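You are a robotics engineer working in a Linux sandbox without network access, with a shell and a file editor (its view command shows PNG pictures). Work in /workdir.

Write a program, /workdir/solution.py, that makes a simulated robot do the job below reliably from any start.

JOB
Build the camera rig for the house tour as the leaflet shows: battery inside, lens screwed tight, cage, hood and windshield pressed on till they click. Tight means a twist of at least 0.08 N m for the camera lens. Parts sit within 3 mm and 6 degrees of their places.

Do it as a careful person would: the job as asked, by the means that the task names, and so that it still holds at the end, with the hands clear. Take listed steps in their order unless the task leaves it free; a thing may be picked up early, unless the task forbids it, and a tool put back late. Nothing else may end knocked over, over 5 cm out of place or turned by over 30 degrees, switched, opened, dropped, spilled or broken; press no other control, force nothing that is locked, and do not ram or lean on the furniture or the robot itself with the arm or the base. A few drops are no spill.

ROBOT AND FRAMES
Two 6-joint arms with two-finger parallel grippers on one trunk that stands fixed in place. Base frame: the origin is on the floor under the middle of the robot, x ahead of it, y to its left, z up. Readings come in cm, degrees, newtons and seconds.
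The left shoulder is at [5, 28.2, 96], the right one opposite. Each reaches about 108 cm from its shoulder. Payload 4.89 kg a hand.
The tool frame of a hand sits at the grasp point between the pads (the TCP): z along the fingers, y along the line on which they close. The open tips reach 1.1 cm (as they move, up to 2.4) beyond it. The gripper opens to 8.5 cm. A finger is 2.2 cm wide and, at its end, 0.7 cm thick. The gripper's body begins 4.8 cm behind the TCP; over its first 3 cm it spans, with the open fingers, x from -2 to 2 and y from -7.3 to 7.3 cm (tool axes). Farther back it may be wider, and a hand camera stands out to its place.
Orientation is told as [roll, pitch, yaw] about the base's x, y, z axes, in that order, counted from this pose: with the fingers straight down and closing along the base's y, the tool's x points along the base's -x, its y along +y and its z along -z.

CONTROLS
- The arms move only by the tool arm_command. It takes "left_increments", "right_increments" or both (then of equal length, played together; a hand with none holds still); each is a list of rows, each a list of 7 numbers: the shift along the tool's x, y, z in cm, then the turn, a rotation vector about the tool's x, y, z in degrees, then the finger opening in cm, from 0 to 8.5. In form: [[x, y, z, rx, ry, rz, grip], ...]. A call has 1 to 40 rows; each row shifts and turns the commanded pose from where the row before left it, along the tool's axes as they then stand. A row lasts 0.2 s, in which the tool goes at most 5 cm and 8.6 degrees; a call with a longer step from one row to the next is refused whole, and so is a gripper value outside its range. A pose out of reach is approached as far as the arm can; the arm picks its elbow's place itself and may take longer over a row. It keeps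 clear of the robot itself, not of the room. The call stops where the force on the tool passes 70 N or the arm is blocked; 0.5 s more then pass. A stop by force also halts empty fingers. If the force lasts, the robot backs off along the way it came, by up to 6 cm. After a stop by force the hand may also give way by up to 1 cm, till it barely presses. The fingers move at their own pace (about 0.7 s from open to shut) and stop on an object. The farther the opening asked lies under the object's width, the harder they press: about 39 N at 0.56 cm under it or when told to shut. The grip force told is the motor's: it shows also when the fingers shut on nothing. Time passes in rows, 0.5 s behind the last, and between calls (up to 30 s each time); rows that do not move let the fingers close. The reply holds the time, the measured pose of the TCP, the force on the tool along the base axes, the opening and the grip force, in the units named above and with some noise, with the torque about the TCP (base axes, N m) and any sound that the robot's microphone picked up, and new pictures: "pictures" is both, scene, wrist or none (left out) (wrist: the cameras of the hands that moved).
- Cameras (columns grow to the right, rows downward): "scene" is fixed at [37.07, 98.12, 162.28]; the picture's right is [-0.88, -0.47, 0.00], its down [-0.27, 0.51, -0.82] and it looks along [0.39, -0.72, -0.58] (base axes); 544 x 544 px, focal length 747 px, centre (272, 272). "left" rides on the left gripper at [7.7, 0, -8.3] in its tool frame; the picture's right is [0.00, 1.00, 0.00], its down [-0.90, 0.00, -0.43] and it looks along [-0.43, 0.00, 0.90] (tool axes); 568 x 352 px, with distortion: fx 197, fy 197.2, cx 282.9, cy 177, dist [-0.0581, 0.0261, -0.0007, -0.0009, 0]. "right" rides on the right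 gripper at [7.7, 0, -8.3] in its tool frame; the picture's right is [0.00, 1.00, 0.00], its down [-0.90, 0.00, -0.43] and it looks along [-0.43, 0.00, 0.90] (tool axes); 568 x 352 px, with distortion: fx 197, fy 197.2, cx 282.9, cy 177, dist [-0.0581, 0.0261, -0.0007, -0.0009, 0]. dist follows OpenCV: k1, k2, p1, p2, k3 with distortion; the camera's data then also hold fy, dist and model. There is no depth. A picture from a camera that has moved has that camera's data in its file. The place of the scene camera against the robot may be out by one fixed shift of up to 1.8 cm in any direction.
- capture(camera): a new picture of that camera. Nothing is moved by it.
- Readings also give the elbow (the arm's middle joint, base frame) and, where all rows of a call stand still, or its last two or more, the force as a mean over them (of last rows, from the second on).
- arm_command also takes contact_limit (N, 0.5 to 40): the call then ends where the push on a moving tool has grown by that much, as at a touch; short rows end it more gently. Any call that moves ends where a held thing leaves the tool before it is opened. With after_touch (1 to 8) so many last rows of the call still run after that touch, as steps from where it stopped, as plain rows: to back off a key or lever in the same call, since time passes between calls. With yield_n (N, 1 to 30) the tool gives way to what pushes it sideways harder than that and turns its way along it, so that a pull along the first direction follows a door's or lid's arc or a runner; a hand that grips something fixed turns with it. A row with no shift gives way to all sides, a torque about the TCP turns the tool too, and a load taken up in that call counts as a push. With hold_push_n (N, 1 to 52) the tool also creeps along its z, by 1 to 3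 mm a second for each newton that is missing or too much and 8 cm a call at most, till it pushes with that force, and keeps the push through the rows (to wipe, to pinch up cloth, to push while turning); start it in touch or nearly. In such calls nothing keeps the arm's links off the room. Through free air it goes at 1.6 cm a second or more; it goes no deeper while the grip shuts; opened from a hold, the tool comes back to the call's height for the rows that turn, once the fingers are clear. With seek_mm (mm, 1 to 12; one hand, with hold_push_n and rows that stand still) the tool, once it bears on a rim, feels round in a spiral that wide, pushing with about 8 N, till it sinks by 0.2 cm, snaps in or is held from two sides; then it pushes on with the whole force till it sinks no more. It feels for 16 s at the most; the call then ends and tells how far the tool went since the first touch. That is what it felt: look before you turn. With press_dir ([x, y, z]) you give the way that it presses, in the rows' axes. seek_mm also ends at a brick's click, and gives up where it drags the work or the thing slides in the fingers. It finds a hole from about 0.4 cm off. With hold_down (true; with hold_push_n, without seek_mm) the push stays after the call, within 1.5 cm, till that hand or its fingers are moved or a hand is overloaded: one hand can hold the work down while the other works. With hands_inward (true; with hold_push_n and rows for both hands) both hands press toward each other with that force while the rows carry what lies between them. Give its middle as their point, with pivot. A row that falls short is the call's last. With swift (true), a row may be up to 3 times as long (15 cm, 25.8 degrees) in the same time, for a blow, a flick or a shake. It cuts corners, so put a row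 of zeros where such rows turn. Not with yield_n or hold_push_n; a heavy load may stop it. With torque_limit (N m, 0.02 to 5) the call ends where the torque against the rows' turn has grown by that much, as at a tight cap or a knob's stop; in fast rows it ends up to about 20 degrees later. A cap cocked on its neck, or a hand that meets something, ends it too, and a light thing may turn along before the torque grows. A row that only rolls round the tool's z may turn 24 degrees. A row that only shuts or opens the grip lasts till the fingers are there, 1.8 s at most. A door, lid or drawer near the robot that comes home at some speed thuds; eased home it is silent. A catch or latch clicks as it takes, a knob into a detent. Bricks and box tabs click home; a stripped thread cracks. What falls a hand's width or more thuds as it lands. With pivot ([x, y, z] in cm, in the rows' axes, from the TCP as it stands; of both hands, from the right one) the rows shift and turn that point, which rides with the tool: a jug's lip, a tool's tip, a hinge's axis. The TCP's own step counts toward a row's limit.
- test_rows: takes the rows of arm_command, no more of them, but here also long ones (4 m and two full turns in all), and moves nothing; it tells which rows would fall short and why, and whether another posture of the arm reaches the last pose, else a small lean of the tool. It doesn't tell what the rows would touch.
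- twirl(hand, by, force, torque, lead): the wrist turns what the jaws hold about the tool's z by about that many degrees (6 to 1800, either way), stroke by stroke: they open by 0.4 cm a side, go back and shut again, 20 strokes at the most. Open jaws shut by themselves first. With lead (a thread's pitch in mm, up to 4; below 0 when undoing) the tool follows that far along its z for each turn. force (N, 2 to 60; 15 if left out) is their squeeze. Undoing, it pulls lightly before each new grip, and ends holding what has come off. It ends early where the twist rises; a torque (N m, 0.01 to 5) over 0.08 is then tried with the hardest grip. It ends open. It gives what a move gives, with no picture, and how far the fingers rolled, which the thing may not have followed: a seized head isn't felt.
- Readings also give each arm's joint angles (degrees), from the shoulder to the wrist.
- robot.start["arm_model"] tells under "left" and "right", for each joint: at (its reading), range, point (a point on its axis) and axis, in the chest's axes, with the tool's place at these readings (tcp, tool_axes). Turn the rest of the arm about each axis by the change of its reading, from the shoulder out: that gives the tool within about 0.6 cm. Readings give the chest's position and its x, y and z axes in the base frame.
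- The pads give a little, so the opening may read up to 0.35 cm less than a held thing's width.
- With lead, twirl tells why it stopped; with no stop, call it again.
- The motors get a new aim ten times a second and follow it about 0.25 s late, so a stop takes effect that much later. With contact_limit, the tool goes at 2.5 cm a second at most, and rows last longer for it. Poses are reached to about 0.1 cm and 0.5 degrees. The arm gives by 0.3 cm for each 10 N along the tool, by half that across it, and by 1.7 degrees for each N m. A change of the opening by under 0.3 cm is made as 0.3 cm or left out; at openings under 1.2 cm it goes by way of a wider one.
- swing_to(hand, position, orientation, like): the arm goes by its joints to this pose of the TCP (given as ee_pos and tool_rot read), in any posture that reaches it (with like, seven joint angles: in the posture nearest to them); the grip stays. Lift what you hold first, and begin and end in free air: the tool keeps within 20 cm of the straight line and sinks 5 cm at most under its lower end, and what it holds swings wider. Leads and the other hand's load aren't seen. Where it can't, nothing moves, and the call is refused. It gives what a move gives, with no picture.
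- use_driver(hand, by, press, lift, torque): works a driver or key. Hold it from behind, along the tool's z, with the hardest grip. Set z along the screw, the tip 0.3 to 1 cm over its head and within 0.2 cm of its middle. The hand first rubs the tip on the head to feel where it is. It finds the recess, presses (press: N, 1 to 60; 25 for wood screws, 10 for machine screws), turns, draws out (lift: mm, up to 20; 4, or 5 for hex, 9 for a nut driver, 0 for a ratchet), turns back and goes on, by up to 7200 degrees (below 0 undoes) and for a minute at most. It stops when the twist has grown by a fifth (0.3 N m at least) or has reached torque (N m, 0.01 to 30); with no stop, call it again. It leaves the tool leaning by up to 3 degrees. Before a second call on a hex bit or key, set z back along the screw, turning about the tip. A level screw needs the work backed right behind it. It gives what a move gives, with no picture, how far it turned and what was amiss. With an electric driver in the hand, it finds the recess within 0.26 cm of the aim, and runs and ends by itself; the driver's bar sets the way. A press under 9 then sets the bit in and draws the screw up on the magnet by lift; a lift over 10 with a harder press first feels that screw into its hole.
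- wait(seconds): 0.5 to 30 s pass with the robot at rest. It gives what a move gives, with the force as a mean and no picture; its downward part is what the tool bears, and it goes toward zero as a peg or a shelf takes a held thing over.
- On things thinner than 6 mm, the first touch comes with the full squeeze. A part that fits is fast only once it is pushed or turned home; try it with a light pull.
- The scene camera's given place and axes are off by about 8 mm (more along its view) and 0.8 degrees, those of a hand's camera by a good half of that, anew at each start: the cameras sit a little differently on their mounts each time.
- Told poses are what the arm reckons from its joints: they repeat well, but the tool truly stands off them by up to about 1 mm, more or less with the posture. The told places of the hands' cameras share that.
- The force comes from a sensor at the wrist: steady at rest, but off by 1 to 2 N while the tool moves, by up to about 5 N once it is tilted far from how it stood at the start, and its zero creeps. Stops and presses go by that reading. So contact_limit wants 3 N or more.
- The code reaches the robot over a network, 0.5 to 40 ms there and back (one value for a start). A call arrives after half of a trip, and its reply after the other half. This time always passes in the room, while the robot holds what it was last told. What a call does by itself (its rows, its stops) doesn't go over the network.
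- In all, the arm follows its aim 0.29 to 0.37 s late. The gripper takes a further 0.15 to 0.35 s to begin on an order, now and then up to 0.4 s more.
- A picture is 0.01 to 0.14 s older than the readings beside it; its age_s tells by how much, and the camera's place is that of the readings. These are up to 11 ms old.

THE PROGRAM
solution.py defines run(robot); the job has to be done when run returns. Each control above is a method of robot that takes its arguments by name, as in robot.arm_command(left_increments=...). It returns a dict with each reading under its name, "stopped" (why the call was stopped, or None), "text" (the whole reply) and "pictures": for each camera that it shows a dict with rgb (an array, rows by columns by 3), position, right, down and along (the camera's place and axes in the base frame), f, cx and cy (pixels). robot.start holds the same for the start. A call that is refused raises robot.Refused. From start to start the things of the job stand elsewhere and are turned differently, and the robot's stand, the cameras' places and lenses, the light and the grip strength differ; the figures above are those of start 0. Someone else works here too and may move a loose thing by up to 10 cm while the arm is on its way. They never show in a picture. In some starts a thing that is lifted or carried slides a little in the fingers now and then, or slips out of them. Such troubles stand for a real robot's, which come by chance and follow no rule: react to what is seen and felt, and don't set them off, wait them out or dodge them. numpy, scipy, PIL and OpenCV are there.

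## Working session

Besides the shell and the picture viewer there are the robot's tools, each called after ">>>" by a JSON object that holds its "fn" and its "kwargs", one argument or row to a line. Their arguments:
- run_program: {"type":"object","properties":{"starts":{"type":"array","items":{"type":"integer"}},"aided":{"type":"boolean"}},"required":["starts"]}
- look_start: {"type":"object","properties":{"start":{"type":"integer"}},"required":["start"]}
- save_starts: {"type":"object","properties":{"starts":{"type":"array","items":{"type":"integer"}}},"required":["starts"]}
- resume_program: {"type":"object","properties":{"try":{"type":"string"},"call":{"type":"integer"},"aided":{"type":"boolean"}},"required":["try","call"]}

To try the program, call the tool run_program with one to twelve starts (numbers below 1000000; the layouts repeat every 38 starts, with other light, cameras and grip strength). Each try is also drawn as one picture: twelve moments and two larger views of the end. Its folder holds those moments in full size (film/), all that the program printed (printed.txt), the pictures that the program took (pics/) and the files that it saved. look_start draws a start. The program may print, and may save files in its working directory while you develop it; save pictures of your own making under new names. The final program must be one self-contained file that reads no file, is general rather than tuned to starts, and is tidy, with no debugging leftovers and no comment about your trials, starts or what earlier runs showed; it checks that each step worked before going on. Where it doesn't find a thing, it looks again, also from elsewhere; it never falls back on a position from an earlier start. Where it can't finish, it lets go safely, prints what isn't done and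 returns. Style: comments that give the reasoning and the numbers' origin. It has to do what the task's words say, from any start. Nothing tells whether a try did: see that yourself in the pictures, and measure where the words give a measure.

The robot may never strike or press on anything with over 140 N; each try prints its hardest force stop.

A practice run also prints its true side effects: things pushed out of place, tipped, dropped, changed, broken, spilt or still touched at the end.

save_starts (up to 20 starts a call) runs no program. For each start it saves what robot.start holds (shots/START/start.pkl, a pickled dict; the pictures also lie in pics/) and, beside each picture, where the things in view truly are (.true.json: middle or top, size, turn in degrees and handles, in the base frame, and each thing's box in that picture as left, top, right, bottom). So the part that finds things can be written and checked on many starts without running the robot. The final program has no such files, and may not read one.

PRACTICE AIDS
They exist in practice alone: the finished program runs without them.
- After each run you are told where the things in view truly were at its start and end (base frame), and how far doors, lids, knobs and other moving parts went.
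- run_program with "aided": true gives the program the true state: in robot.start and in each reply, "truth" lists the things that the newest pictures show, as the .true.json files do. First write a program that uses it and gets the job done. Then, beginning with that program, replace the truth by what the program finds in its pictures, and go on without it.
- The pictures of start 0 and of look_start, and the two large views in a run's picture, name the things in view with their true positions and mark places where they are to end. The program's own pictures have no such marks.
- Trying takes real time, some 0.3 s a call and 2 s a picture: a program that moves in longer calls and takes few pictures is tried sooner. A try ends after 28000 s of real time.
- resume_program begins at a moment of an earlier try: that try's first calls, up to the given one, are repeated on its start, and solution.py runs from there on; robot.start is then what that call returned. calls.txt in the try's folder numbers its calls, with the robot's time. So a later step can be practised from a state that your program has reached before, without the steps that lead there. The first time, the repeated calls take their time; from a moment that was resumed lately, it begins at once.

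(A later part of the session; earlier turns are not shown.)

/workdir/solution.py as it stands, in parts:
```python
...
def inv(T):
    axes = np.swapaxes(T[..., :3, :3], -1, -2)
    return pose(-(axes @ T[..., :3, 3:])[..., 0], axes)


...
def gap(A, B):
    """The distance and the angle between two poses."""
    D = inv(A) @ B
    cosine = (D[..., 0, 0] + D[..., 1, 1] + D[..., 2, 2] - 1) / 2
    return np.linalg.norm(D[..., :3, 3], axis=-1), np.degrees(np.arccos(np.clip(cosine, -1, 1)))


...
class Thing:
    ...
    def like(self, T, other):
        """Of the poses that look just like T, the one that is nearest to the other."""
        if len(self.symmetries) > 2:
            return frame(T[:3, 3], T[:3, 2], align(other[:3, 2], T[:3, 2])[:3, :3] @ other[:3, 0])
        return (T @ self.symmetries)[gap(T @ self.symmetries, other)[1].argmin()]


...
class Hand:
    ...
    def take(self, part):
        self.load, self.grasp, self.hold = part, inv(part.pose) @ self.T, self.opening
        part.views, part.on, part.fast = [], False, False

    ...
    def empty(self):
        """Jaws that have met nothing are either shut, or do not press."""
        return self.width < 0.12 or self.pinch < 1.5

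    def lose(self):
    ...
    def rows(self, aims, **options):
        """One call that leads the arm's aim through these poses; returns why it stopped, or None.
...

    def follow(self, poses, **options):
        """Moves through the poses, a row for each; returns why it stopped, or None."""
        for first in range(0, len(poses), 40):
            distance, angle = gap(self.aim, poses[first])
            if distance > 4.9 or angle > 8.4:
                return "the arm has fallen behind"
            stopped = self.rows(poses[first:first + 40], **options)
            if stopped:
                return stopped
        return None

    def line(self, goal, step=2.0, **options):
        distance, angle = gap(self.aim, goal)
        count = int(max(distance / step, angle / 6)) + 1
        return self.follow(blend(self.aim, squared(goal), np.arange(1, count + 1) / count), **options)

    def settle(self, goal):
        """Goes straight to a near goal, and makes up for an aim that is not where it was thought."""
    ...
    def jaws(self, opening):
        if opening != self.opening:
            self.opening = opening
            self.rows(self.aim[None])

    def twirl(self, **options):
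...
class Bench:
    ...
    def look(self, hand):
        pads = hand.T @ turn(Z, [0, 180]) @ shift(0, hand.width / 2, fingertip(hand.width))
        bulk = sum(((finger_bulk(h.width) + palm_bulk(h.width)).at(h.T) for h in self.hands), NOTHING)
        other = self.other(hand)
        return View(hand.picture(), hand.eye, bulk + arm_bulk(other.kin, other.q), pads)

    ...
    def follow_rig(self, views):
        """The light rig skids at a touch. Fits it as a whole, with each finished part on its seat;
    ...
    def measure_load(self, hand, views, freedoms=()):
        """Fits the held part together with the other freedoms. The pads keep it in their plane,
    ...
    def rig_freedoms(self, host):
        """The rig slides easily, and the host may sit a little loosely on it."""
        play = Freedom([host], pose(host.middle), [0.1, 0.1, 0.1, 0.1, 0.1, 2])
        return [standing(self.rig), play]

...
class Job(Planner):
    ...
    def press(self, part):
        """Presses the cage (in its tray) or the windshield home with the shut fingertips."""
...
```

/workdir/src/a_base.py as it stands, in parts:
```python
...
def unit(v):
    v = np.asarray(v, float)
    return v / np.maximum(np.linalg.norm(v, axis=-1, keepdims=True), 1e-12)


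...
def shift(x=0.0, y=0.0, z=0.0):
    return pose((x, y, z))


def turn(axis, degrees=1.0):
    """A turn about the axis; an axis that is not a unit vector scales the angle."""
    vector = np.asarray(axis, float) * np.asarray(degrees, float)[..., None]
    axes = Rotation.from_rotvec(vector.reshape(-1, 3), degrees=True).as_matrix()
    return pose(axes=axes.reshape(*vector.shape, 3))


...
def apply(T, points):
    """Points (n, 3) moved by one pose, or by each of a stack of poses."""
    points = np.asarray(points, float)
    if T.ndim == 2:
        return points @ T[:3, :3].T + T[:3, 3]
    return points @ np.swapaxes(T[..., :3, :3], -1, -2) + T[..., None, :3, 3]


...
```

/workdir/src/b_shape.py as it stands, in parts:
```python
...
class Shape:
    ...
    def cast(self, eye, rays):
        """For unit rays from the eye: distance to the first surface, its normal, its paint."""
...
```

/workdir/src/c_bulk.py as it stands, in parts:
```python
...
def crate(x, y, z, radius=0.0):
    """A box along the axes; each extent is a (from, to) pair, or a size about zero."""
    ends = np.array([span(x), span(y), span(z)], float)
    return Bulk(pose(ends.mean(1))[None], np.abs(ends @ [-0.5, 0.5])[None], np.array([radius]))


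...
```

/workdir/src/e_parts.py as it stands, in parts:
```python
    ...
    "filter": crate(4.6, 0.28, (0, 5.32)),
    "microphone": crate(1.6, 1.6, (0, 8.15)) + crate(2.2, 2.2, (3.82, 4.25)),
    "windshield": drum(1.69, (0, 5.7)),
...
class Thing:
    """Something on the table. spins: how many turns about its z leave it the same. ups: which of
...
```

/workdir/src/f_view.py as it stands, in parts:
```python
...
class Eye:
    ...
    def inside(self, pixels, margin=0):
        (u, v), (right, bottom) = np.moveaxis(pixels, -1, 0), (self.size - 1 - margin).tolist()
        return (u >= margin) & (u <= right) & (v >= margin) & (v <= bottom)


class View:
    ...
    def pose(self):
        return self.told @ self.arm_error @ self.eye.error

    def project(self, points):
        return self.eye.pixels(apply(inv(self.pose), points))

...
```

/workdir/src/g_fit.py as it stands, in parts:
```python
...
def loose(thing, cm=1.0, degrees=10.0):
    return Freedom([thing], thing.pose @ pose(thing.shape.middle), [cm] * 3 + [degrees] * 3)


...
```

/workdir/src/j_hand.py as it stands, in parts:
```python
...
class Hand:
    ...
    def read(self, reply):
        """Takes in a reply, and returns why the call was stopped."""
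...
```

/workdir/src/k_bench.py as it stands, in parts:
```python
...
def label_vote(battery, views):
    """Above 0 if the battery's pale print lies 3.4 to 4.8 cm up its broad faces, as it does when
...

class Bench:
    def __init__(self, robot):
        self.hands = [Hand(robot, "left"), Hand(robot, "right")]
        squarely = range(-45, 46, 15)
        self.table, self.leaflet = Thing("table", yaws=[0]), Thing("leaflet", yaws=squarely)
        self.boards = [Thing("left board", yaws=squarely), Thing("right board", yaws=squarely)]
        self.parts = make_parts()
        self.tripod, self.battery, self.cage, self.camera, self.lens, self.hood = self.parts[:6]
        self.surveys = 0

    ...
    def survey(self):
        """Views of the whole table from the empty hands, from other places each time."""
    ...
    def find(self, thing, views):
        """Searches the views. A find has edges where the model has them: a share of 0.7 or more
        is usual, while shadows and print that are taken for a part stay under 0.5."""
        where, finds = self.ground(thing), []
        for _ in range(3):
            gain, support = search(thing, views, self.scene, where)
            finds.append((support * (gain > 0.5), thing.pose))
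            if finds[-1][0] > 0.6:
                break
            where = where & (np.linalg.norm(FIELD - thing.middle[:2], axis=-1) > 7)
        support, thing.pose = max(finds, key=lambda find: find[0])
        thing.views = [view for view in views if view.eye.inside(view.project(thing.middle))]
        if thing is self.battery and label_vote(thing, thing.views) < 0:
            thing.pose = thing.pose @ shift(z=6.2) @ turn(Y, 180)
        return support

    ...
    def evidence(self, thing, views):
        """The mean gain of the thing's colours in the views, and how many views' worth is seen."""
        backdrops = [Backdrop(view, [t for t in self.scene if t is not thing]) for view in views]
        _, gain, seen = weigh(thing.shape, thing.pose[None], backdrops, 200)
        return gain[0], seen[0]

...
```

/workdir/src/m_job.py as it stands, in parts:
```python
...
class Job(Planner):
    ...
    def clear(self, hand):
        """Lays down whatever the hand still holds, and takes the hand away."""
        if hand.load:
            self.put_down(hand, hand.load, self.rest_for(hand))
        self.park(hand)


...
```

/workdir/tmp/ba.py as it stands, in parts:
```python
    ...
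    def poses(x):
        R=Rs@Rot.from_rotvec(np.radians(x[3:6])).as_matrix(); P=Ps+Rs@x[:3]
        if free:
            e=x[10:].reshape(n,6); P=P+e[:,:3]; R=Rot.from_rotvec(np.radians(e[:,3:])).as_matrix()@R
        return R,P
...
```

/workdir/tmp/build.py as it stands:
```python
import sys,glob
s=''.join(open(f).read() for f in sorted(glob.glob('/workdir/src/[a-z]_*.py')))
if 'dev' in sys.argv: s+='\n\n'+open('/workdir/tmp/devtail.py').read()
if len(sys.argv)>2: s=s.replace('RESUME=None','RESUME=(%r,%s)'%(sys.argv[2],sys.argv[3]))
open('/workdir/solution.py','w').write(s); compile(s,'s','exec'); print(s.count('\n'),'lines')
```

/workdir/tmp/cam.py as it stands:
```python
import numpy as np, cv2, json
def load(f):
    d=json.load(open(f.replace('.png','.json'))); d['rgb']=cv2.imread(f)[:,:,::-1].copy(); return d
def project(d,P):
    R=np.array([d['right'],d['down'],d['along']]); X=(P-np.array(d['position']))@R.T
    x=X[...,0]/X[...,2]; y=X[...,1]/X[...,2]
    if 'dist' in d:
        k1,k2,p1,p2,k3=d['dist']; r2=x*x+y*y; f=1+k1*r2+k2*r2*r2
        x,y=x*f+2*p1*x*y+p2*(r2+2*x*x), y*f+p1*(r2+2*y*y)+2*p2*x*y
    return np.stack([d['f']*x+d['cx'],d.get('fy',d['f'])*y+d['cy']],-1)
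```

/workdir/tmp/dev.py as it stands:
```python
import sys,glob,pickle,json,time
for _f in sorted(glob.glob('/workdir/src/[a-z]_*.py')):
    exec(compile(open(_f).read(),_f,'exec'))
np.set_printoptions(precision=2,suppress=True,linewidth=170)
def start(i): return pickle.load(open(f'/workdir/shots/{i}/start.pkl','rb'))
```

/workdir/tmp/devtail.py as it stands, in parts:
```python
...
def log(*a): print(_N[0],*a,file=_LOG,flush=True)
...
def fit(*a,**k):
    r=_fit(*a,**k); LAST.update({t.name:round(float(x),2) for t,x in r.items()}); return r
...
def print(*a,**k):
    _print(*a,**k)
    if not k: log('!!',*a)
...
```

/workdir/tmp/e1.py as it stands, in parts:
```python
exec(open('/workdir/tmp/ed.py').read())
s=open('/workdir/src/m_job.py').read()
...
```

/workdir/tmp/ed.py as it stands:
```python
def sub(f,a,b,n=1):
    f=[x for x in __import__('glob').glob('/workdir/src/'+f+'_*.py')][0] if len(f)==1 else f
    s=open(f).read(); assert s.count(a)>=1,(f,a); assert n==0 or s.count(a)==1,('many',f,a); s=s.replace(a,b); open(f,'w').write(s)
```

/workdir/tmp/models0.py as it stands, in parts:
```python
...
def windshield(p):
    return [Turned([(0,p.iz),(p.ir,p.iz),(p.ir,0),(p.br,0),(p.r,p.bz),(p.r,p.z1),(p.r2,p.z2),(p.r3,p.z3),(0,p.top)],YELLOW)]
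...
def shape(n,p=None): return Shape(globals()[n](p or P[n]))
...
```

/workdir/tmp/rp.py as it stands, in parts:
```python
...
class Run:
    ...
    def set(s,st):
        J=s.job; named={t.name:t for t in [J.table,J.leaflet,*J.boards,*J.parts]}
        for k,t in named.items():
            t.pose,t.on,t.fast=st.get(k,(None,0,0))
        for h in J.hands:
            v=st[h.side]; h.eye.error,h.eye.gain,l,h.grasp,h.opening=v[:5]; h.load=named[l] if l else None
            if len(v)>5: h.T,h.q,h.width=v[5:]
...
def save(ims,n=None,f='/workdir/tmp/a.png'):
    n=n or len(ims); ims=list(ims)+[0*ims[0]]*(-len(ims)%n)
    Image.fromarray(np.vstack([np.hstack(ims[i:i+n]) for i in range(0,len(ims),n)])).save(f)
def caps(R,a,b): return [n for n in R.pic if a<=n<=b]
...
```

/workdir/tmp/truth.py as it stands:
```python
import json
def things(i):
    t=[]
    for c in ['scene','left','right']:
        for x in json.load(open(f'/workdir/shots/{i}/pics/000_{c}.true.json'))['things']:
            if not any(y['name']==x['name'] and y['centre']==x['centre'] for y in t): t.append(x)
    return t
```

```bash
cd /workdir; cat > tmp/t56.py <<'E'
exec(open('/workdir/tmp/rp.py').read())
import os
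def hole_vote(part,views,dbg=None):
    circle=turn(Z,range(0,360,20))[:,:3,0]
    vote=0
    for view,(side,z) in itertools.product(views,((-1,0),(1,5.7))):
        points=apply(part.pose,np.array([r*circle+z*Z for r in (0.35,1.15)]))
        eye,pixels=view.pose[:3,3],view.project(points).astype(np.float32)
        way=eye-apply(part.pose,z*Z); facing=side*unit(way)@part.pose[:3,2]
        hidden=np.isfinite(view.robot_bulk.cast(eye,unit(points-eye).reshape(-1,3)))
        if facing>0.3 and view.eye.inside(pixels).all() and not hidden.any():
            red=cv2.remap(view.image,pixels,None,cv2.INTER_LINEAR)[...,0]
            inner,outer=np.median(np.log(red+0.05),1)
            vote+=-side*facing**2*(outer-inner-0.15)/np.linalg.norm(way)*30
            if dbg is not None: dbg.append((side,round(float(facing),2),int(np.linalg.norm(way)),round(float(outer-inner),2)))
    return vote
if __name__=='__main__':
  ims=[]
  for d in sys.argv[1:]:
    R=Run(d); first=[x for x in R.states if x[1]=='advance'][0]; J=R.job; R.set(first[2]); W=J.parts[-1]
    views=[R.view(n) for n in caps(R,0,first[0])]
    views=[v for v in views if v.eye.inside(v.project(W.middle))]
    P=W.pose; print(d,P[2,:3])
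    for f in (np.eye(4),shift(z=5.7)@turn(Y,180)):
        W.pose=P@f; s=fit(views,[loose(W)],J.scene)[W]; dbg=[]
        print('   %.2f g%.2f vote %.2f'%(s,J.evidence(W,views)[0],hole_vote(W,views,dbg)),[x for x in dbg if x[1]>.45][:7])
E
python tmp/t56.py 032_start5 037_start24 037_start28 041_start34 041_start35 041_start40 041_start26 041_start39
```

```text
032_start5 [0.15 0.99 0.03]
   0.73 g2.41 vote 0.28 [(1, 0.88, 72, 0.04), (1, 0.66, 49, 0.5), (1, 0.78, 49, 0.18), (-1, 0.76, 45, 0.91)]
   0.68 g2.43 vote -0.25 [(-1, 0.85, 73, 0.01), (-1, 0.61, 49, 0.22), (-1, 0.73, 50, 0.13), (1, 0.81, 45, 0.62)]
037_start24 [-0.12  0.99  0.07]
   0.76 g2.56 vote 0.08 [(-1, 0.51, 44, 0.37), (-1, 0.78, 46, 0.25)]
   0.75 g2.55 vote 0.06 [(1, 0.57, 43, 0.05), (1, 0.82, 46, 0.13), (1, 0.47, 34, 0.02)]
037_start28 [-0.01  1.    0.04]
   0.85 g2.42 vote -0.40 [(1, 0.49, 82, 0.44), (1, 0.66, 57, 0.26), (1, 0.46, 58, 0.1), (1, 0.75, 46, 0.64), (1, 0.81, 45, 0.64), (1, 0.57, 30, 0.13)]
   0.78 g2.42 vote 0.84 [(-1, 0.47, 82, 0.6), (-1, 0.64, 58, 0.78), (-1, 0.71, 46, 0.68), (-1, 0.77, 45, 0.77), (-1, 0.52, 30, 0.73)]
041_start34 [-0.06  1.    0.05]
   0.81 g2.38 vote -0.08 [(1, 0.49, 77, 0.04), (1, 0.69, 54, 0.3), (1, 0.46, 54, -0.12), (1, 0.71, 49, 0.27), (1, 0.81, 44, 0.42), (1, 0.57, 32, -0.0)]
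   0.77 g2.42 vote 0.45 [(-1, 0.64, 54, 0.44), (-1, 0.68, 50, 0.47), (-1, 0.77, 45, 0.53), (-1, 0.51, 32, 0.5)]
041_start35 [0.3  0.95 0.05]
   0.81 g2.52 vote -0.23 [(1, 0.46, 82, 0.19), (1, 0.65, 58, 0.01), (1, 0.78, 49, 0.6), (1, 0.81, 47, 0.56), (1, 0.46, 35, 0.01), (1, 0.63, 32, 0.03)]
   0.72 g2.50 vote 0.60 [(-1, 0.61, 58, 0.59), (-1, 0.74, 50, 0.67), (-1, 0.77, 47, 0.62), (-1, 0.57, 33, 0.49)]
041_start40 [0.01 0.   1.  ]
   0.78 g2.26 vote 0.54 [(1, 0.5, 45, -0.06), (1, 0.5, 44, -0.06), (1, 0.67, 33, -0.05), (1, 0.77, 28, -0.08), (1, 0.95, 25, -0.02), (1, 0.54, 41, -0.06)]
   0.65 g2.24 vote -0.47 [(-1, 0.5, 45, -0.05), (-1, 0.5, 44, -0.02), (-1, 0.67, 33, -0.01), (-1, 0.76, 28, -0.03), (-1, 0.95, 25, -0.02), (-1, 0.55, 41, -0.02)]
041_start26 [-0.  0.  1.]
   0.80 g2.39 vote 0.43 [(1, 0.46, 45, -0.01), (1, 0.63, 32, -0.04), (1, 0.69, 28, -0.02), (1, 0.89, 24, -0.03), (1, 0.49, 40, -0.02)]
   0.70 g2.39 vote -0.42 [(-1, 0.46, 45, -0.03), (-1, 0.64, 33, -0.02), (-1, 0.7, 29, -0.03), (-1, 0.9, 25, -0.03), (-1, 0.5, 41, 0.0)]
041_start39 [0.02 0.02 1.  ]
   0.85 g2.40 vote 0.56 [(1, 0.46, 50, -0.09), (1, 0.49, 45, 0.02), (1, 0.56, 39, -0.01), (1, 0.78, 27, -0.04), (1, 0.8, 27, -0.04), (1, 0.89, 26, -0.03), (1, 0.49, 45, 0.02)]
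   0.73 g2.39 vote -0.54 [(-1, 0.47, 51, -0.02), (-1, 0.47, 46, -0.01), (-1, 0.55, 40, -0.04), (-1, 0.79, 28, -0.03), (-1, 0.78, 27, -0.04), (-1, 0.88, 27, -0.04), (-1, 0.47, 45, -0.0)]
```

```bash
cd /workdir; cat > tmp/t57.py <<'E'
exec(open('/workdir/tmp/rp.py').read())
ims=[]
for d in sys.argv[1:]:
    R=Run(d); first=[x for x in R.states if x[1]=='advance'][0]; J=R.job; R.set(first[2]); W=J.parts[-1]
    views=[R.view(n) for n in caps(R,0,first[0])]
    views=[v for v in views if v.eye.inside(v.project(W.middle))]
    views.sort(key=lambda v:np.linalg.norm(v.pose[:3,3]-W.middle))
    for v in (views+views)[:7]:
        im=cv2.resize(v.rgb,None,fx=5,fy=5,interpolation=cv2.INTER_CUBIC)
        for z,c in ((0,(0,0,255)),(5.7,(255,0,0))):
            p=(v.project(apply(W.pose,z*Z))+.5)*5; cv2.circle(im,(int(p[0]),int(p[1])),2,c,-1)
        c=(v.project(W.middle)*5).astype(int); im=np.pad(im,((130,130),(130,130),(0,0)))
        ims.append(im[c[1]:c[1]+260,c[0]:c[0]+260])
save(ims,7)
E
python tmp/t57.py 032_start5 037_start24 037_start28 041_start34 041_start35
```

```text
(no output)
```

View /workdir/tmp/a.png

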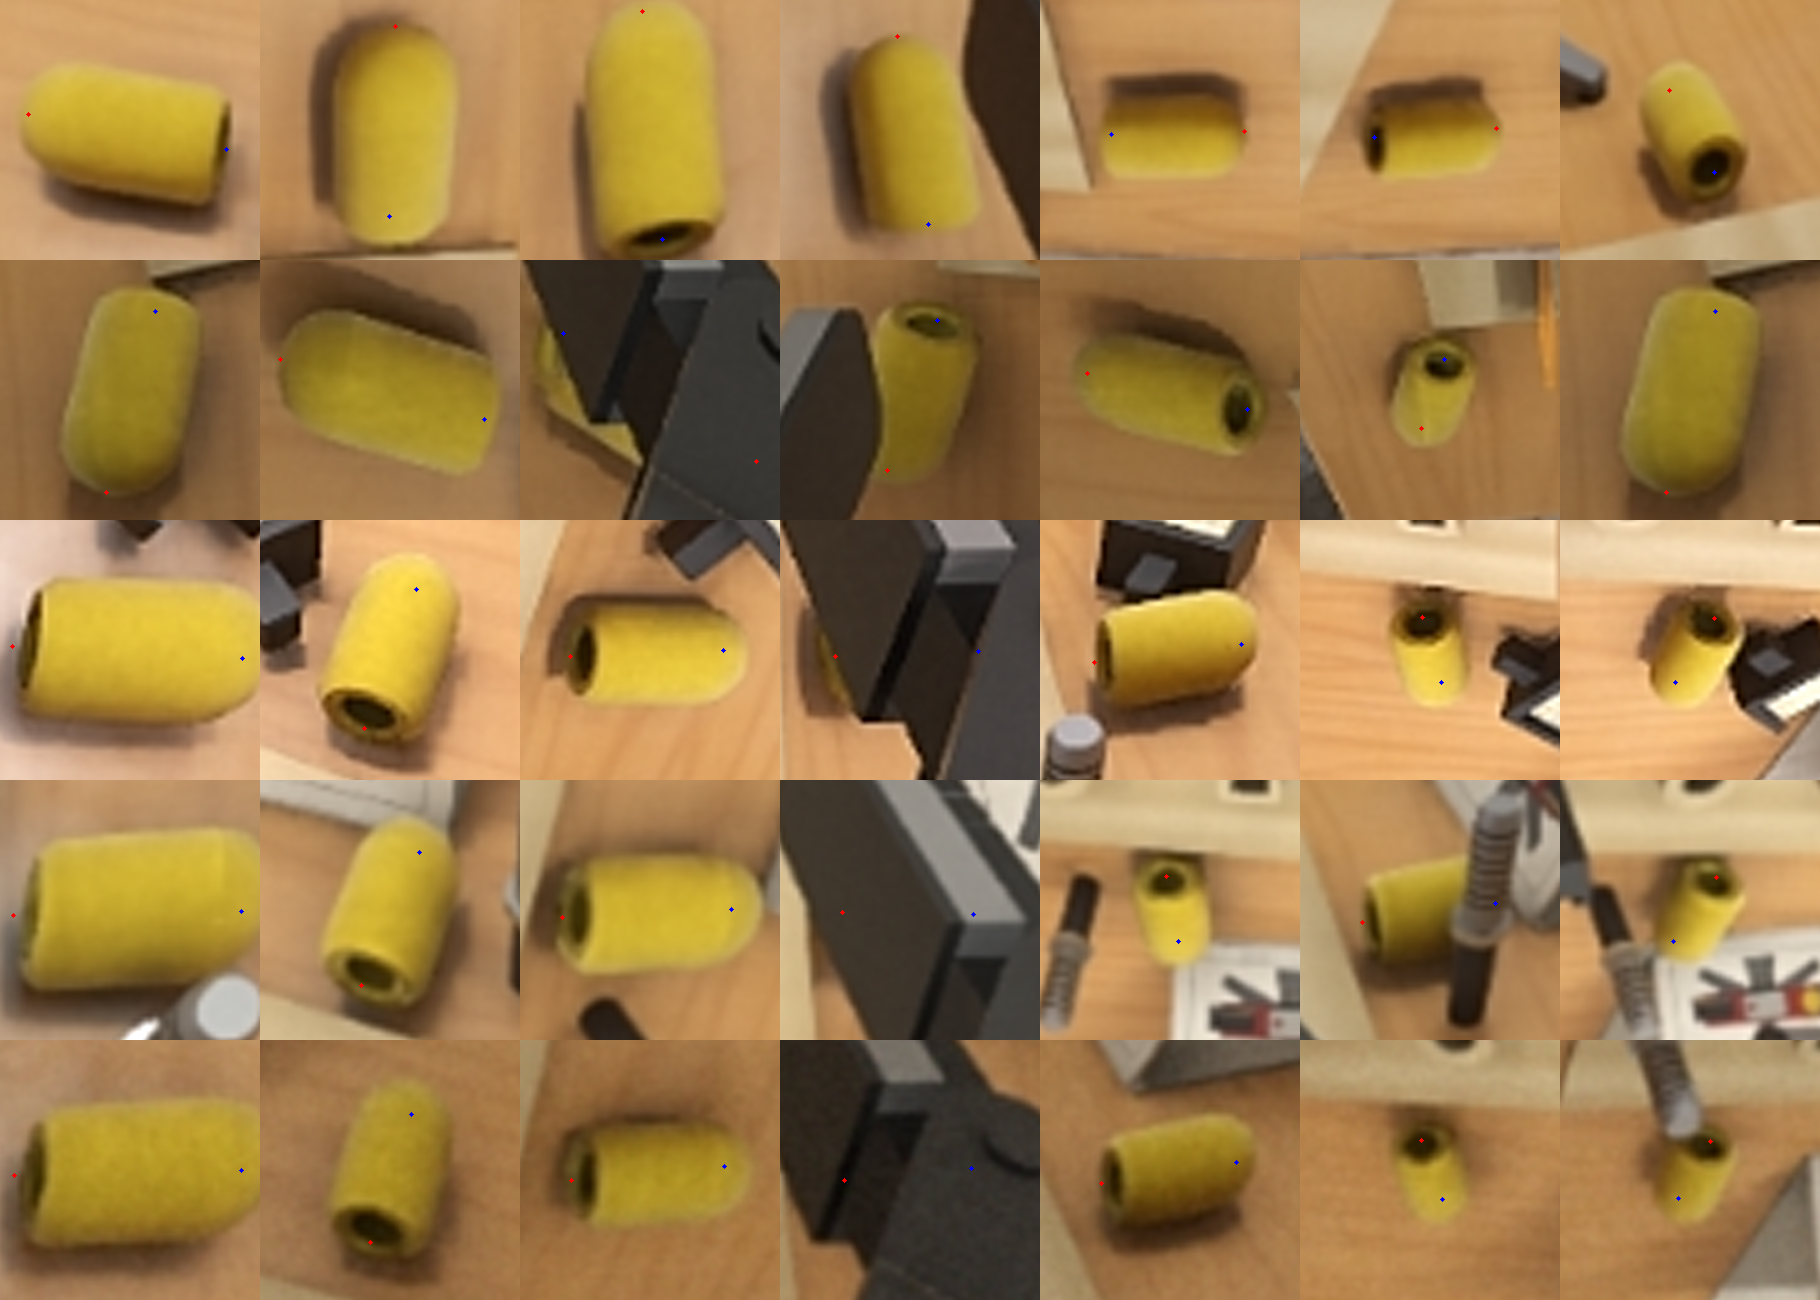

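```bash
cd /workdir; cat tmp/sv.py; cat tmp/t13.py | head -40; ls tmp/res
```

```text
from dev import *
import cam as camio, os
from truth import things
TN={'tripod':'tripod grip','battery':'battery pack','cage':'camera cage','camera':'video camera','lens':'camera lens','hood':'lens hood','light':'video light','filter':'light filter','microphone':'microphone','windshield':'foam windshield'}
def raw(i):
    run=[r for r in (f'/workdir/runs/{k}_start{i}' for k in ('010','027','028','029')) if os.path.exists(r+'/log.json')][0]
    log=json.load(open(run+'/log.json')); fs=sorted(glob.glob(run+'/pics/*.png'))[3:]
    return [(l[0],camio.load(f),np.array(l[1]),l[2],np.array(l[3])) for f,l in zip(fs,log)]
def pads_of(T,w): return [T@turn(Z,a)@shift(0,w/2,fingertip(w)) for a in (0,180)]
def survey(i):
    st=start(i); eyes={s:Eye(st['pictures'][s]) for s in ('left','right')}
    return [View(d,eyes[s],(finger_bulk(w)+palm_bulk(w)).at(T),pads_of(T,w)) for s,d,T,w,q in raw(i)],eyes
def grid(ims,cols,out='/workdir/tmp/a.png'):
    ims=list(ims); ims+=[np.zeros_like(ims[0])]*(-len(ims)%cols)
    cv2.imwrite(out,np.vstack([np.hstack(ims[i:i+cols]) for i in range(0,len(ims),cols)])[:,:,::-1])
def overlay(v,sh,T,n=300,half=None,draw=True):
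    C=inv(v.pose)@T; c=apply(C,sh.middle); half=half or sh.radius*1.1
    F=frame(c,c,X); u,w=np.meshgrid(np.linspace(-half,half,n),np.linspace(-half,half,n))
    m=v.eye.pixels(apply(F,np.stack([u,w,0*u],-1))).astype(np.float32)
    im=(255*(cv2.remap(v.rgb,m[...,0],m[...,1],cv2.INTER_CUBIC)/255.)**.7).astype(np.uint8)
    if draw:
        pts=sh.outline(inv(C)[:3,3])[0]; q=apply(inv(F)@C,pts); D_=np.linalg.norm(c); q=q[:,:2]*(D_/(D_+q[:,2:]))
        for a in (q+half)/(2*half)*(n-1): cv2.circle(im,(int(a[0]*16),int(a[1]*16)),12,(0,255,0),-1,cv2.LINE_AA,4)
    return im
class Th:
    def __init__(s,name,T): s.name=name; s.shape=SH[name]; s.pose=T
SH={n:Shape(s) for n,s in SOLIDS.items()}
def true_things(i):
    out={}
    for t in things(i):
        n={v:k for k,v in TN.items()}.get(t['name'])
        if t['name']=='parts board': n='left board' if t['centre'][1]>0 else 'right board'; out[n]=Th(n,pose((*t['centre'][:2],74))@turn(Z,t['yaw']+90)); continue
        if n and t['tilt']<4:
            T=pose(t['centre'])@turn(Z,t['yaw'])@pose(-SH[n].middle)
            if n=='tripod': T[2,3]=74
            out[n]=Th(n,T)
    return out
def calibrated(i):
    V,eyes=survey(i); e,P,ae=pickle.load(open('/workdir/tmp/cal.pkl','rb'))[i]
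    for s in eyes: eyes[s].error=e[s]
    for v,a in zip(V,ae): v.arm_error=a
    return V,eyes,{n:Th(n,T) for n,T in P.items()}
def ortho(v,F,xs,ys):
    u,w=np.meshgrid(xs,ys); P=apply(F,np.stack([u,w,0*u],-1)); m=v.project(P).astype(np.float32)
    im=cv2.remap(v.rgb,m[...,0],m[...,1],cv2.INTER_CUBIC).astype(np.float32)
    e=v.pose[:3,3]; r=unit(P.reshape(-1,3)-e); ok=v.eye.inside(m,2)&np.isinf(v.robot_bulk.grown(.3).cast(e,r)).reshape(u.shape)&(apply(inv(v.pose),P)[...,2]>3)
    im[~ok]=np.nan; return im
from t12 import *
TH=make(); os.makedirs('res',exist_ok=True)
for i in map(int,sys.argv[1:]):
    V,eyes=survey(i); balance(V,eyes); S=[]; tr={t['name']:t for t in things(i)}; out=[]; t0=time.time(); res={}
    for n,x in TH.items():
        g,s=dosearch(x,V,S); S.append(x); res[n]=(g,s,[r[:3] for r in DEBUG[-1]])
        if n=='tripod': fit(V,[standing([y]) for y in S],S,(5,4,3,2,1.5,1,1,.8,.8),calibrate=True)
        msg=''
        if TN.get(n) in tr:
            t=tr[TN[n]]; d=np.linalg.norm(x.middle-t['centre']); tilt=angle_between(Z,x.pose[:3,2]); dy=wrap((angle_about(Z,X,x.pose[:3,0])-t['yaw'])*len(x.symmetries))/len(x.symmetries)
            if d>.55 or abs(tilt-t['tilt'])>6 or (abs(dy)>6 and tilt<45 and len(x.symmetries)<3): msg='d%.1f tilt %.0f/%d dy%.0f'%(d,tilt,t['tilt'],dy)
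        if msg or g<1.3 or s<.5: out.append('%s g%.1f s%.2f %s'%(n,g,s,msg))
    print(i,'%.0fs'%(time.time()-t0),'; '.join(out),flush=True)
    pickle.dump(({s:(e.error,e.gain) for s,e in eyes.items()},{n:x.pose for n,x in TH.items()},res),open(f'res/{i}.pkl','wb'))
0.pkl
1.pkl
10.pkl
11.pkl
12.pkl
13.pkl
14.pkl
15.pkl
16.pkl
17.pkl
18.pkl
19.pkl
2.pkl
20.pkl
21.pkl
22.pkl
23.pkl
3.pkl
4.pkl
5.pkl
6.pkl
7.pkl
8.pkl
9.pkl
```

```bash
cd /workdir; cat > tmp/p1.py <<'E'
exec(open('/workdir/tmp/ed.py').read())
sub('k','''class Bench:
''','''def hole_vote(windshield, views):
    """Above 0 if its open end, and not its dome, shows a spot that is darker than all around it.
    The hole is a third or more darker than its rim; the spot may be 4 mm off the model's axis."""
    circle = turn(Z, range(0, 360, 20))[:, :3, 0]
    offsets = np.array(list(itertools.product((-0.4, -0.2, 0, 0.2, 0.4), repeat=3)))[:, None]
    vote = 0
    for view, (side, z) in itertools.product(views, ((-1, 0), (1, 5.5))):
        points = apply(windshield.pose, np.vstack([0.35 * circle, 1.2 * circle]) + z * Z + offsets)
        eye, pixels = view.pose[:3, 3], view.project(points).astype(np.float32)
        rays = points[len(points) // 2] - eye
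        facing = -side * unit(rays[0]) @ windshield.pose[:3, 2]
        hidden = view.robot_bulk.cast(eye, unit(rays)) < np.linalg.norm(rays, axis=1)
        if facing > 0.4 and view.eye.inside(pixels).all() and not hidden.any():
            red = np.log(cv2.remap(view.image, pixels, None, cv2.INTER_LINEAR)[..., 0] + 0.05)
            darker = (np.percentile(red[:, 18:], 25, axis=1) - np.median(red[:, :18], axis=1)).max()
            vote -= side * (min(darker, 0.5) - 0.17) * facing / np.linalg.norm(rays[0])
    return vote


class Bench:
''')
sub('k','''        if thing is self.battery and label_vote(thing, thing.views) < 0:
            thing.pose = thing.pose @ shift(z=6.2) @ turn(Y, 180)
''','''        # These two have nearly the same outline either way round.
        vote = {"battery": label_vote, "windshield": hole_vote}.get(thing.name)
        if vote and vote(thing, thing.views) < 0:
            thing.pose = thing.pose @ shift(z=thing.shape.high[2]) @ turn(Y, 180)
            fit(thing.views, [loose(thing)], self.scene)
''')
sub('e','''crate(2.2, 2.2, (3.82, 4.25)),''','''crate(2.2, 2.2, (3.65, 4.45)),''')
E
python tmp/p1.py; cat > tmp/t58.py <<'E'
from sv import *
import dev
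exec(open('/workdir/tmp/rp.py').read())
src=open('/workdir/src/k_bench.py').read(); src=src[src.index('def hole_vote'):src.index('class Bench')].replace('            vote -= side','            DBG.append((side,round(float(facing),2),round(float(darker),2)))\n            vote -= side'); exec(src)
def test(tag,W,views,scene):
    views=[v for v in views if v.eye.inside(v.project(W.middle))]; P=W.pose; out=[]
    for f in (np.eye(4),shift(z=5.7)@turn(Y,180)):
        W.pose=P@f; fit(views,[loose(W)],scene); DBG.clear(); out.append('%.2f'%(30*hole_vote(W,views)))
    print(tag,'%.1f'%P[2,2],out,DBG[:6],flush=True)
DBG=[]
for d in '032_start5 037_start24 037_start28 041_start34 041_start35 041_start40 041_start26'.split():
    R=Run(d); first=[x for x in R.states if x[1]=='advance'][0]; J=R.job; R.set(first[2])
    test(d,J.parts[-1],[R.view(n) for n in caps(R,0,first[0])],J.scene)
for i in range(24):
    V,eyes=survey(i); E,P,_=pickle.load(open(f'res/{i}.pkl','rb'))
    for s in eyes: eyes[s].error,eyes[s].gain=E[s]
    W=Thing('windshield'); W.pose=P['windshield']; test(i,W,V,[W])
E
cd tmp; python t58.py
```

```text
032_start5 0.0 ['0.15', '-0.36'] [(-1, 0.85, 0.17), (-1, 0.61, 0.22), (-1, 0.73, 0.22), (1, 0.44, 0.68), (1, 0.4, 0.7), (1, 0.81, 0.93)]
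037_start24 0.1 ['0.39', '-0.43'] [(1, 0.58, 0.82), (1, 0.82, 0.85), (1, 0.47, 0.47)]
037_start28 0.0 ['-0.77', '0.70'] [(-1, 0.48, 0.48), (-1, 0.64, 0.7), (-1, 0.44, 0.42), (-1, 0.71, 0.73), (-1, 0.77, 0.71), (-1, 0.52, 0.82)]
041_start34 0.0 ['-0.89', '0.71'] [(-1, 0.46, 0.6), (-1, 0.64, 0.66), (-1, 0.42, 0.58), (-1, 0.68, 0.61), (-1, 0.77, 0.71), (-1, 0.51, 0.67)]
041_start35 0.1 ['-0.88', '0.74'] [(-1, 0.43, 0.56), (-1, 0.62, 0.75), (-1, 0.74, 0.75), (-1, 0.77, 0.69), (-1, 0.4, 0.55), (-1, 0.56, 0.75)]
041_start40 1.0 ['0.80', '-0.81'] [(-1, 0.4, -0.02), (-1, 0.5, -0.06), (-1, 0.5, -0.03), (-1, 0.67, -0.04), (-1, 0.77, -0.06), (-1, 0.95, -0.04)]
041_start26 1.0 ['0.62', '-0.69'] [(-1, 0.4, -0.03), (-1, 0.45, 0.0), (-1, 0.46, -0.01), (-1, 0.64, -0.0), (-1, 0.7, -0.01), (-1, 0.9, -0.04)]
0 1.0 ['0.60', '-0.67'] [(-1, 0.47, -0.05), (-1, 0.67, -0.06), (-1, 0.73, -0.01), (-1, 0.76, -0.03), (-1, 0.85, 0.02), (-1, 0.55, -0.02)]
1 1.0 ['0.76', '-0.85'] [(-1, 0.43, -0.05), (-1, 0.47, -0.02), (-1, 0.48, -0.02), (-1, 0.55, -0.02), (-1, 0.79, -0.01), (-1, 0.78, -0.05)]
2 1.0 ['0.79', '-0.90'] [(-1, 0.41, -0.03), (-1, 0.49, -0.08), (-1, 0.49, -0.04), (-1, 0.66, -0.05), (-1, 0.79, -0.1), (-1, 0.96, -0.06)]
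3 1.0 ['0.55', '-0.45'] [(-1, 0.46, 0.09), (-1, 0.46, -0.03), (-1, 0.62, -0.02), (-1, 0.71, -0.03), (-1, 0.63, -0.02), (-1, 0.43, -0.03)]
4 1.0 ['0.71', '-0.73'] [(-1, 0.44, -0.0), (-1, 0.49, -0.05), (-1, 0.41, -0.06), (-1, 0.5, -0.07), (-1, 0.65, -0.08), (-1, 0.77, -0.04)]
5 0.0 ['0.08', '-0.24'] [(-1, 0.85, 0.2), (-1, 0.61, 0.29), (-1, 0.74, 0.11), (1, 0.44, 0.63), (1, 0.79, 1.08)]
6 1.0 ['0.72', '-0.75'] [(-1, 0.53, -0.06), (-1, 0.66, -0.05), (-1, 0.92, -0.06), (-1, 0.77, 0.01), (-1, 0.69, -0.06), (-1, 0.48, 0.03)]
7 1.0 ['0.71', '-0.78'] [(-1, 0.58, -0.04), (-1, 0.6, -0.02), (-1, 0.93, -0.05), (-1, 0.96, -0.05), (-1, 0.84, 0.08), (-1, 0.46, 0.0)]
8 1.0 ['0.81', '-0.89'] [(-1, 0.42, -0.02), (-1, 0.45, -0.04), (-1, 0.46, -0.05), (-1, 0.51, -0.04), (-1, 0.75, -0.03), (-1, 0.75, -0.1)]
9 1.0 ['0.74', '-0.82'] [(-1, 0.4, -0.02), (-1, 0.44, -0.04), (-1, 0.48, -0.04), (-1, 0.51, -0.02), (-1, 0.7, -0.03), (-1, 0.77, -0.02)]
10 1.0 ['0.75', '-0.89'] [(-1, 0.41, -0.03), (-1, 0.51, -0.04), (-1, 0.51, -0.03), (-1, 0.65, -0.05), (-1, 0.83, -0.04), (-1, 0.98, -0.06)]
11 0.0 ['0.36', '-0.40'] [(1, 0.65, 0.61), (1, 0.83, 0.8), (1, 0.55, 0.69)]
12 1.0 ['0.51', '-0.57'] [(-1, 0.43, -0.05), (-1, 0.43, -0.02), (-1, 0.59, -0.0), (-1, 0.66, -0.02), (-1, 0.88, -0.03), (-1, 0.53, -0.07)]
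13 0.0 ['0.34', '-0.35'] [(-1, 0.5, 0.22), (-1, 0.61, 0.09), (-1, 0.87, 0.18), (1, 0.77, 0.82), (1, 0.9, 0.77)]
14 1.0 ['0.97', '-0.96'] [(-1, 0.4, -0.01), (-1, 0.59, -0.03), (-1, 0.56, -0.0), (-1, 0.66, -0.03), (-1, 0.93, -0.07), (-1, 0.99, -0.03)]
15 1.0 ['0.43', '-0.50'] [(-1, 0.45, 0.0), (-1, 0.51, -0.03), (-1, 0.64, -0.01), (-1, 0.87, -0.02), (-1, 0.62, -0.03)]
16 0.1 ['-0.21', '0.16'] [(-1, 0.57, 1.0)]
17 1.0 ['0.74', '-0.85'] [(-1, 0.42, -0.02), (-1, 0.44, -0.03), (-1, 0.45, -0.06), (-1, 0.49, -0.02), (-1, 0.7, -0.06), (-1, 0.74, -0.05)]
18 1.0 ['0.77', '-0.87'] [(-1, 0.41, -0.03), (-1, 0.46, -0.04), (-1, 0.45, -0.07), (-1, 0.5, -0.07), (-1, 0.74, -0.03), (-1, 0.73, -0.11)]
19 0.0 ['0.35', '-0.30'] [(-1, 0.57, 0.25), (-1, 0.77, 0.13), (1, 0.68, 0.95), (1, 0.9, 0.96)]
20 1.0 ['0.81', '-0.85'] [(-1, 0.42, 0.0), (-1, 0.47, -0.03), (-1, 0.45, -0.04), (-1, 0.52, -0.03), (-1, 0.76, -0.03), (-1, 0.72, -0.11)]
21 1.0 ['0.63', '-0.68'] [(-1, 0.5, 0.01), (-1, 0.46, -0.01), (-1, 0.59, -0.03), (-1, 0.75, -0.01), (-1, 0.96, -0.02), (-1, 0.6, -0.05)]
22 0.0 ['0.65', '-0.64'] [(-1, 0.82, -0.27), (-1, 0.49, 0.18), (-1, 0.66, 0.17), (1, 0.67, 1.08), (1, 0.5, 0.93), (1, 0.88, 1.05)]
23 1.0 ['0.64', '-0.60'] [(-1, 0.88, -0.05), (-1, 0.64, -0.01), (-1, 0.58, 0.02), (-1, 0.79, -0.01), (-1, 0.71, 0.02)]
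```

```bash
cd /workdir; cat > tmp/t59.py <<'E'
import glob,pickle,numpy as np
def loadall(f):
    out=[]; f=open(f,'rb')
    while True:
        try: out.append(pickle.load(f))
        except Exception: return out
foam=[];free=[]
for d in sorted(glob.glob('/workdir/runs/0[34]*')):
    try: rec=loadall(d+'/rec.pkl')
    except Exception: continue
    for n,r in enumerate(rec[1:],1):
        name,k,c=r
        if name!='arm_command': continue
        s='left' if 'left_increments' in k else 'right'; o=k[s+'_increments'][-1][6]
        x=(round(c[s+'_width']-o,2),c[s+'_gripper_force'])
        if o==2.3: foam.append(x+(d[-11:],n,'L' if 'left the' in (c['stopped'] or '') else ''))
        elif 2.5<o<8 and abs(o-3.15)>.01 and x[1]<1: free.append(x)
foam.sort(key=lambda x:x[1]); print(len(foam),foam[:28]); print(sorted(foam)[:16]); print([x for x in foam if x[4]])
free=np.array(free); print(len(free),np.percentile(free,[0,1,50,99,100],axis=0))
E
python tmp/t59.py
```

```text
252 [(-0.02, 0.0, '/040_start5', 44, ''), (-0.02, 0.0, '/040_start5', 45, ''), (-0.02, 0.0, '/040_start5', 102, ''), (-0.02, 0.0, '/040_start5', 112, ''), (-0.02, 0.0, '/040_start5', 115, ''), (-0.02, 0.0, '/040_start5', 127, ''), (-0.02, 0.0, '/040_start5', 130, ''), (-0.03, 0.0, '041_start26', 355, ''), (0.0, 0.0, '041_start29', 525, ''), (0.0, 0.0, '041_start29', 526, ''), (-0.02, 0.1, '/040_start5', 41, ''), (-0.02, 0.1, '/040_start5', 55, ''), (-0.02, 0.1, '/040_start5', 58, ''), (-0.02, 0.1, '/040_start5', 59, ''), (-0.02, 0.1, '/040_start5', 69, ''), (-0.02, 0.1, '/040_start5', 72, ''), (-0.02, 0.1, '/040_start5', 73, ''), (-0.02, 0.1, '/040_start5', 83, ''), (-0.02, 0.1, '/040_start5', 86, ''), (-0.02, 0.1, '/040_start5', 87, ''), (-0.02, 0.1, '/040_start5', 88, ''), (-0.02, 0.1, '/040_start5', 98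, ''), (-0.02, 0.1, '/040_start5', 101, ''), (-0.02, 0.1, '/040_start5', 116, ''), (-0.02, 0.1, '/040_start5', 131, ''), (-0.02, 0.1, '/040_start5', 136, ''), (-0.02, 0.1, '/040_start5', 137, ''), (-0.02, 0.1, '/040_start5', 142, '')]
[(-0.03, 0.0, '041_start26', 355, ''), (-0.03, 0.1, '041_start26', 354, ''), (-0.03, 0.1, '041_start26', 356, ''), (-0.02, 0.0, '/040_start5', 44, ''), (-0.02, 0.0, '/040_start5', 45, ''), (-0.02, 0.0, '/040_start5', 102, ''), (-0.02, 0.0, '/040_start5', 112, ''), (-0.02, 0.0, '/040_start5', 115, ''), (-0.02, 0.0, '/040_start5', 127, ''), (-0.02, 0.0, '/040_start5', 130, ''), (-0.02, 0.1, '/040_start5', 41, ''), (-0.02, 0.1, '/040_start5', 55, ''), (-0.02, 0.1, '/040_start5', 58, ''), (-0.02, 0.1, '/040_start5', 59, ''), (-0.02, 0.1, '/040_start5', 69, ''), (-0.02, 0.1, '/040_start5', 72, '')]
[(0.85, 1.0, '041_start38', 364, 'L'), (0.1, 3.4, '/032_start7', 293, 'L'), (0.1, 3.8, '037_start30', 476, 'L'), (0.02, 4.1, '/040_start5', 14, 'L'), (0.22, 5.6, '041_start34', 421, 'L'), (0.19, 6.1, '/032_start7', 281, 'L'), (0.26, 7.5, '/040_start5', 25, 'L'), (0.38, 8.8, '041_start34', 390, 'L'), (0.42, 9.2, '041_start34', 411, 'L'), (0.42, 11.6, '041_start34', 353, 'L'), (0.69, 13.3, '041_start26', 340, 'L'), (0.65, 14.6, '041_start34', 400, 'L'), (0.54, 15.3, '041_start29', 395, 'L'), (0.82, 16.0, '/032_start7', 348, 'L')]
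2947 [[-0.11  0.  ]
 [-0.08  0.  ]
 [ 0.02  0.1 ]
 [ 0.08  0.2 ]
 [ 0.1   0.9 ]]
```

```bash
cd /workdir; cat > tmp/p2.py <<'E'
exec(open('/workdir/tmp/ed.py').read())
sub('k','''    The hole is a third or more darker than its rim; the spot may be 4 mm off the model's axis."""
''','''    It may lie 4 mm off the model's axis. Less light falls into a level hole than an upright one."""
    telling = 0.38 - 0.2 * abs(windshield.pose[2, 2])       # as a logarithm of the brightness
''')
sub('k','''(min(darker, 0.5) - 0.17) * facing''','''min(darker - telling, telling) * facing''')
sub('j','''        """Jaws that have met nothing are either shut, or do not press."""
        return self.width < 0.12 or self.pinch < 1.5
''','''        """Jaws that have met nothing are either shut, or stand as asked without pressing."""
        return self.width < 0.12 or (self.pinch < 1.5 and self.width < self.opening + 0.12)
''')
sub('j','''    def follow(self, poses, **options):
        """Moves through the poses, a row for each; returns why it stopped, or None."""
        for first in range(0, len(poses), 40):
            distance, angle = gap(self.aim, poses[first])
            if distance > 4.9 or angle > 8.4:
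                return "the arm has fallen behind"
            stopped = self.rows(poses[first:first + 40], **options)
            if stopped:
''','''    def follow(self, poses, again=4, **options):
        """Moves through the poses, a row for each; returns why it stopped, or None."""
        for first in range(0, len(poses), 40):
            distance, angle = gap(self.aim, poses[first])
            if distance > 4.9 or angle > 8.4:
                return "the arm has fallen behind"
            stopped = self.rows(poses[first:first + 40], **options)
            if again and "left the tool" in (stopped or ""):    # said also of foam that gives way
                distance, angle = gap(self.aim, poses[first:first + 40])
                return self.follow(poses[first + (distance + angle / 2).argmin():], again - 1, **options)
            if stopped:
''')
sub('j','''            self.opening = opening
            self.rows(self.aim[None])
''','''            self.opening = opening
            self.follow(self.aim[None])
''')
E
python tmp/p2.py; cat > tmp/x1.py <<'E'


def _run(robot):
    job=Job(robot); part=job.parts[-1]; hand=[h for h in job.hands if h.load][0]
    seat=inv(part.host.pose)@part.home; G0=hand.grasp
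    ax=hand.T[:3,1]*[1,1,0]; ax=unit(ax); ay=np.cross(Z,ax)
    def over(height,n=(0,0)): return pose(n[0]*ax+n[1]*ay)@part.host.pose@seat@shift(z=height)@hand.grasp
    def meas():
        views=[job.look(h) for h in job.hands]; job.follow_rig(views); job.measure_load(hand,views,job.rig_freedoms(part.host))
    for n in TRIALS:
        log('!! trial',n)
        for _ in range(2): hand.settle(over(4.3)); meas()
        hand.settle(over(4.3,n))
        for o,h in STEPS:
            hand.jaws(o); w=hand.width,hand.pinch
            hand.line(over(h,n),0.1,contact_limit=3); log('  step',o,h,w,hand.width,hand.pinch)
        meas(); log('!! height %.2f'%part.height)
        if part.height<3.3:
            hand.hold=None; hand.jaws(4.2); meas(); part.pose=part.like(part.pose,part.host.pose@seat)
            P=part.pose; hand.load=None; hand.line(P@G0,0.3); hand.jaws(3.1); hand.take(part); hand.hold=None
            hand.line(over(4.6),0.3); hand.jaws(2.3); hand.hold=2.3; meas()
        else:
            hand.jaws(2.3); hand.line(over(4.6),0.3)
TRIALS=[(0,0),(0.15,0),(0,0.15),(-0.2,-0.2),(0.35,0),(0,-0.35),(0,0.5)]
STEPS=[(2.3,3.6),(2.62,3.5),(2.94,3.4),(3.26,2.7)]
E
python tmp/build.py dev 035_start5 107; cat tmp/x1.py >> solution.py
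```

```text
2535 lines
```

>>> {"fn": "resume_program", "kwargs": {
  "try": "035_start5",
  "call": 432
}}

```text
start 5: the program ran to its end; ended at 1275 s after 179 calls; force stops 0; side effects: rig shield is still touched; picture: runs/042_start5/film.png
truly, at the start (base frame, cm): tripod grip middle [78.5, -5.3, 79.0], turned -6.0 degrees; battery pack middle [76.0, 19.0, 77.9], turned 15.0 degrees; video camera middle [65.3, 11.0, 76.3], turned 56.0 degrees; video light middle [96.4, -44.0, 77.2], turned 105.0 degrees; light filter middle [73.9, -43.0, 77.4], turned -90.0 degrees; microphone middle [75.5, -34.9, 78.8], turned -66.0 degrees; camera cage middle [92.7, 21.3, 77.4], turned 113.0 degrees; camera lens middle [95.0, -29.6, 75.9], turned -38.0 degrees; lens hood middle [66.4, -31.1, 75.0], turned -57.0 degrees; foam windshield middle [88.4, -18.8, 75.7], turned 10.0 degrees; parts board middle [81.0, -35.5, 75.2], turned -90.0 degrees; parts board middle [81.0, 21.5, 75.0], turned -90.0 degrees
truly, at the end (base frame, cm): tripod grip middle [78.9, -0.6, 79.0], turned -91.0 degrees; video camera middle [76.6, -0.5, 89.0], turned -91.0 degrees; video light middle [76.4, -7.5, 89.4], turned -91.0 degrees; light filter middle [75.5, -7.5, 91.4], turned 89.0 degrees; microphone middle [76.8, 6.0, 92.0], turned -87.0 degrees; camera cage middle [76.8, -0.6, 85.4], turned -91.0 degrees; camera lens middle [73.7, -0.5, 89.6], turned 89.0 degrees; lens hood middle [71.8, -0.5, 89.6], turned -91.0 degrees; foam windshield middle [77.2, 6.0, 97.8], turned -12.0 degrees; parts board middle [81.0, 21.5, 75.0], turned -90.0 degrees; leaflet middle [109.0, -7.0, 87.3], turned -90.0 degrees
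calls 179 244s cpu 47s
```

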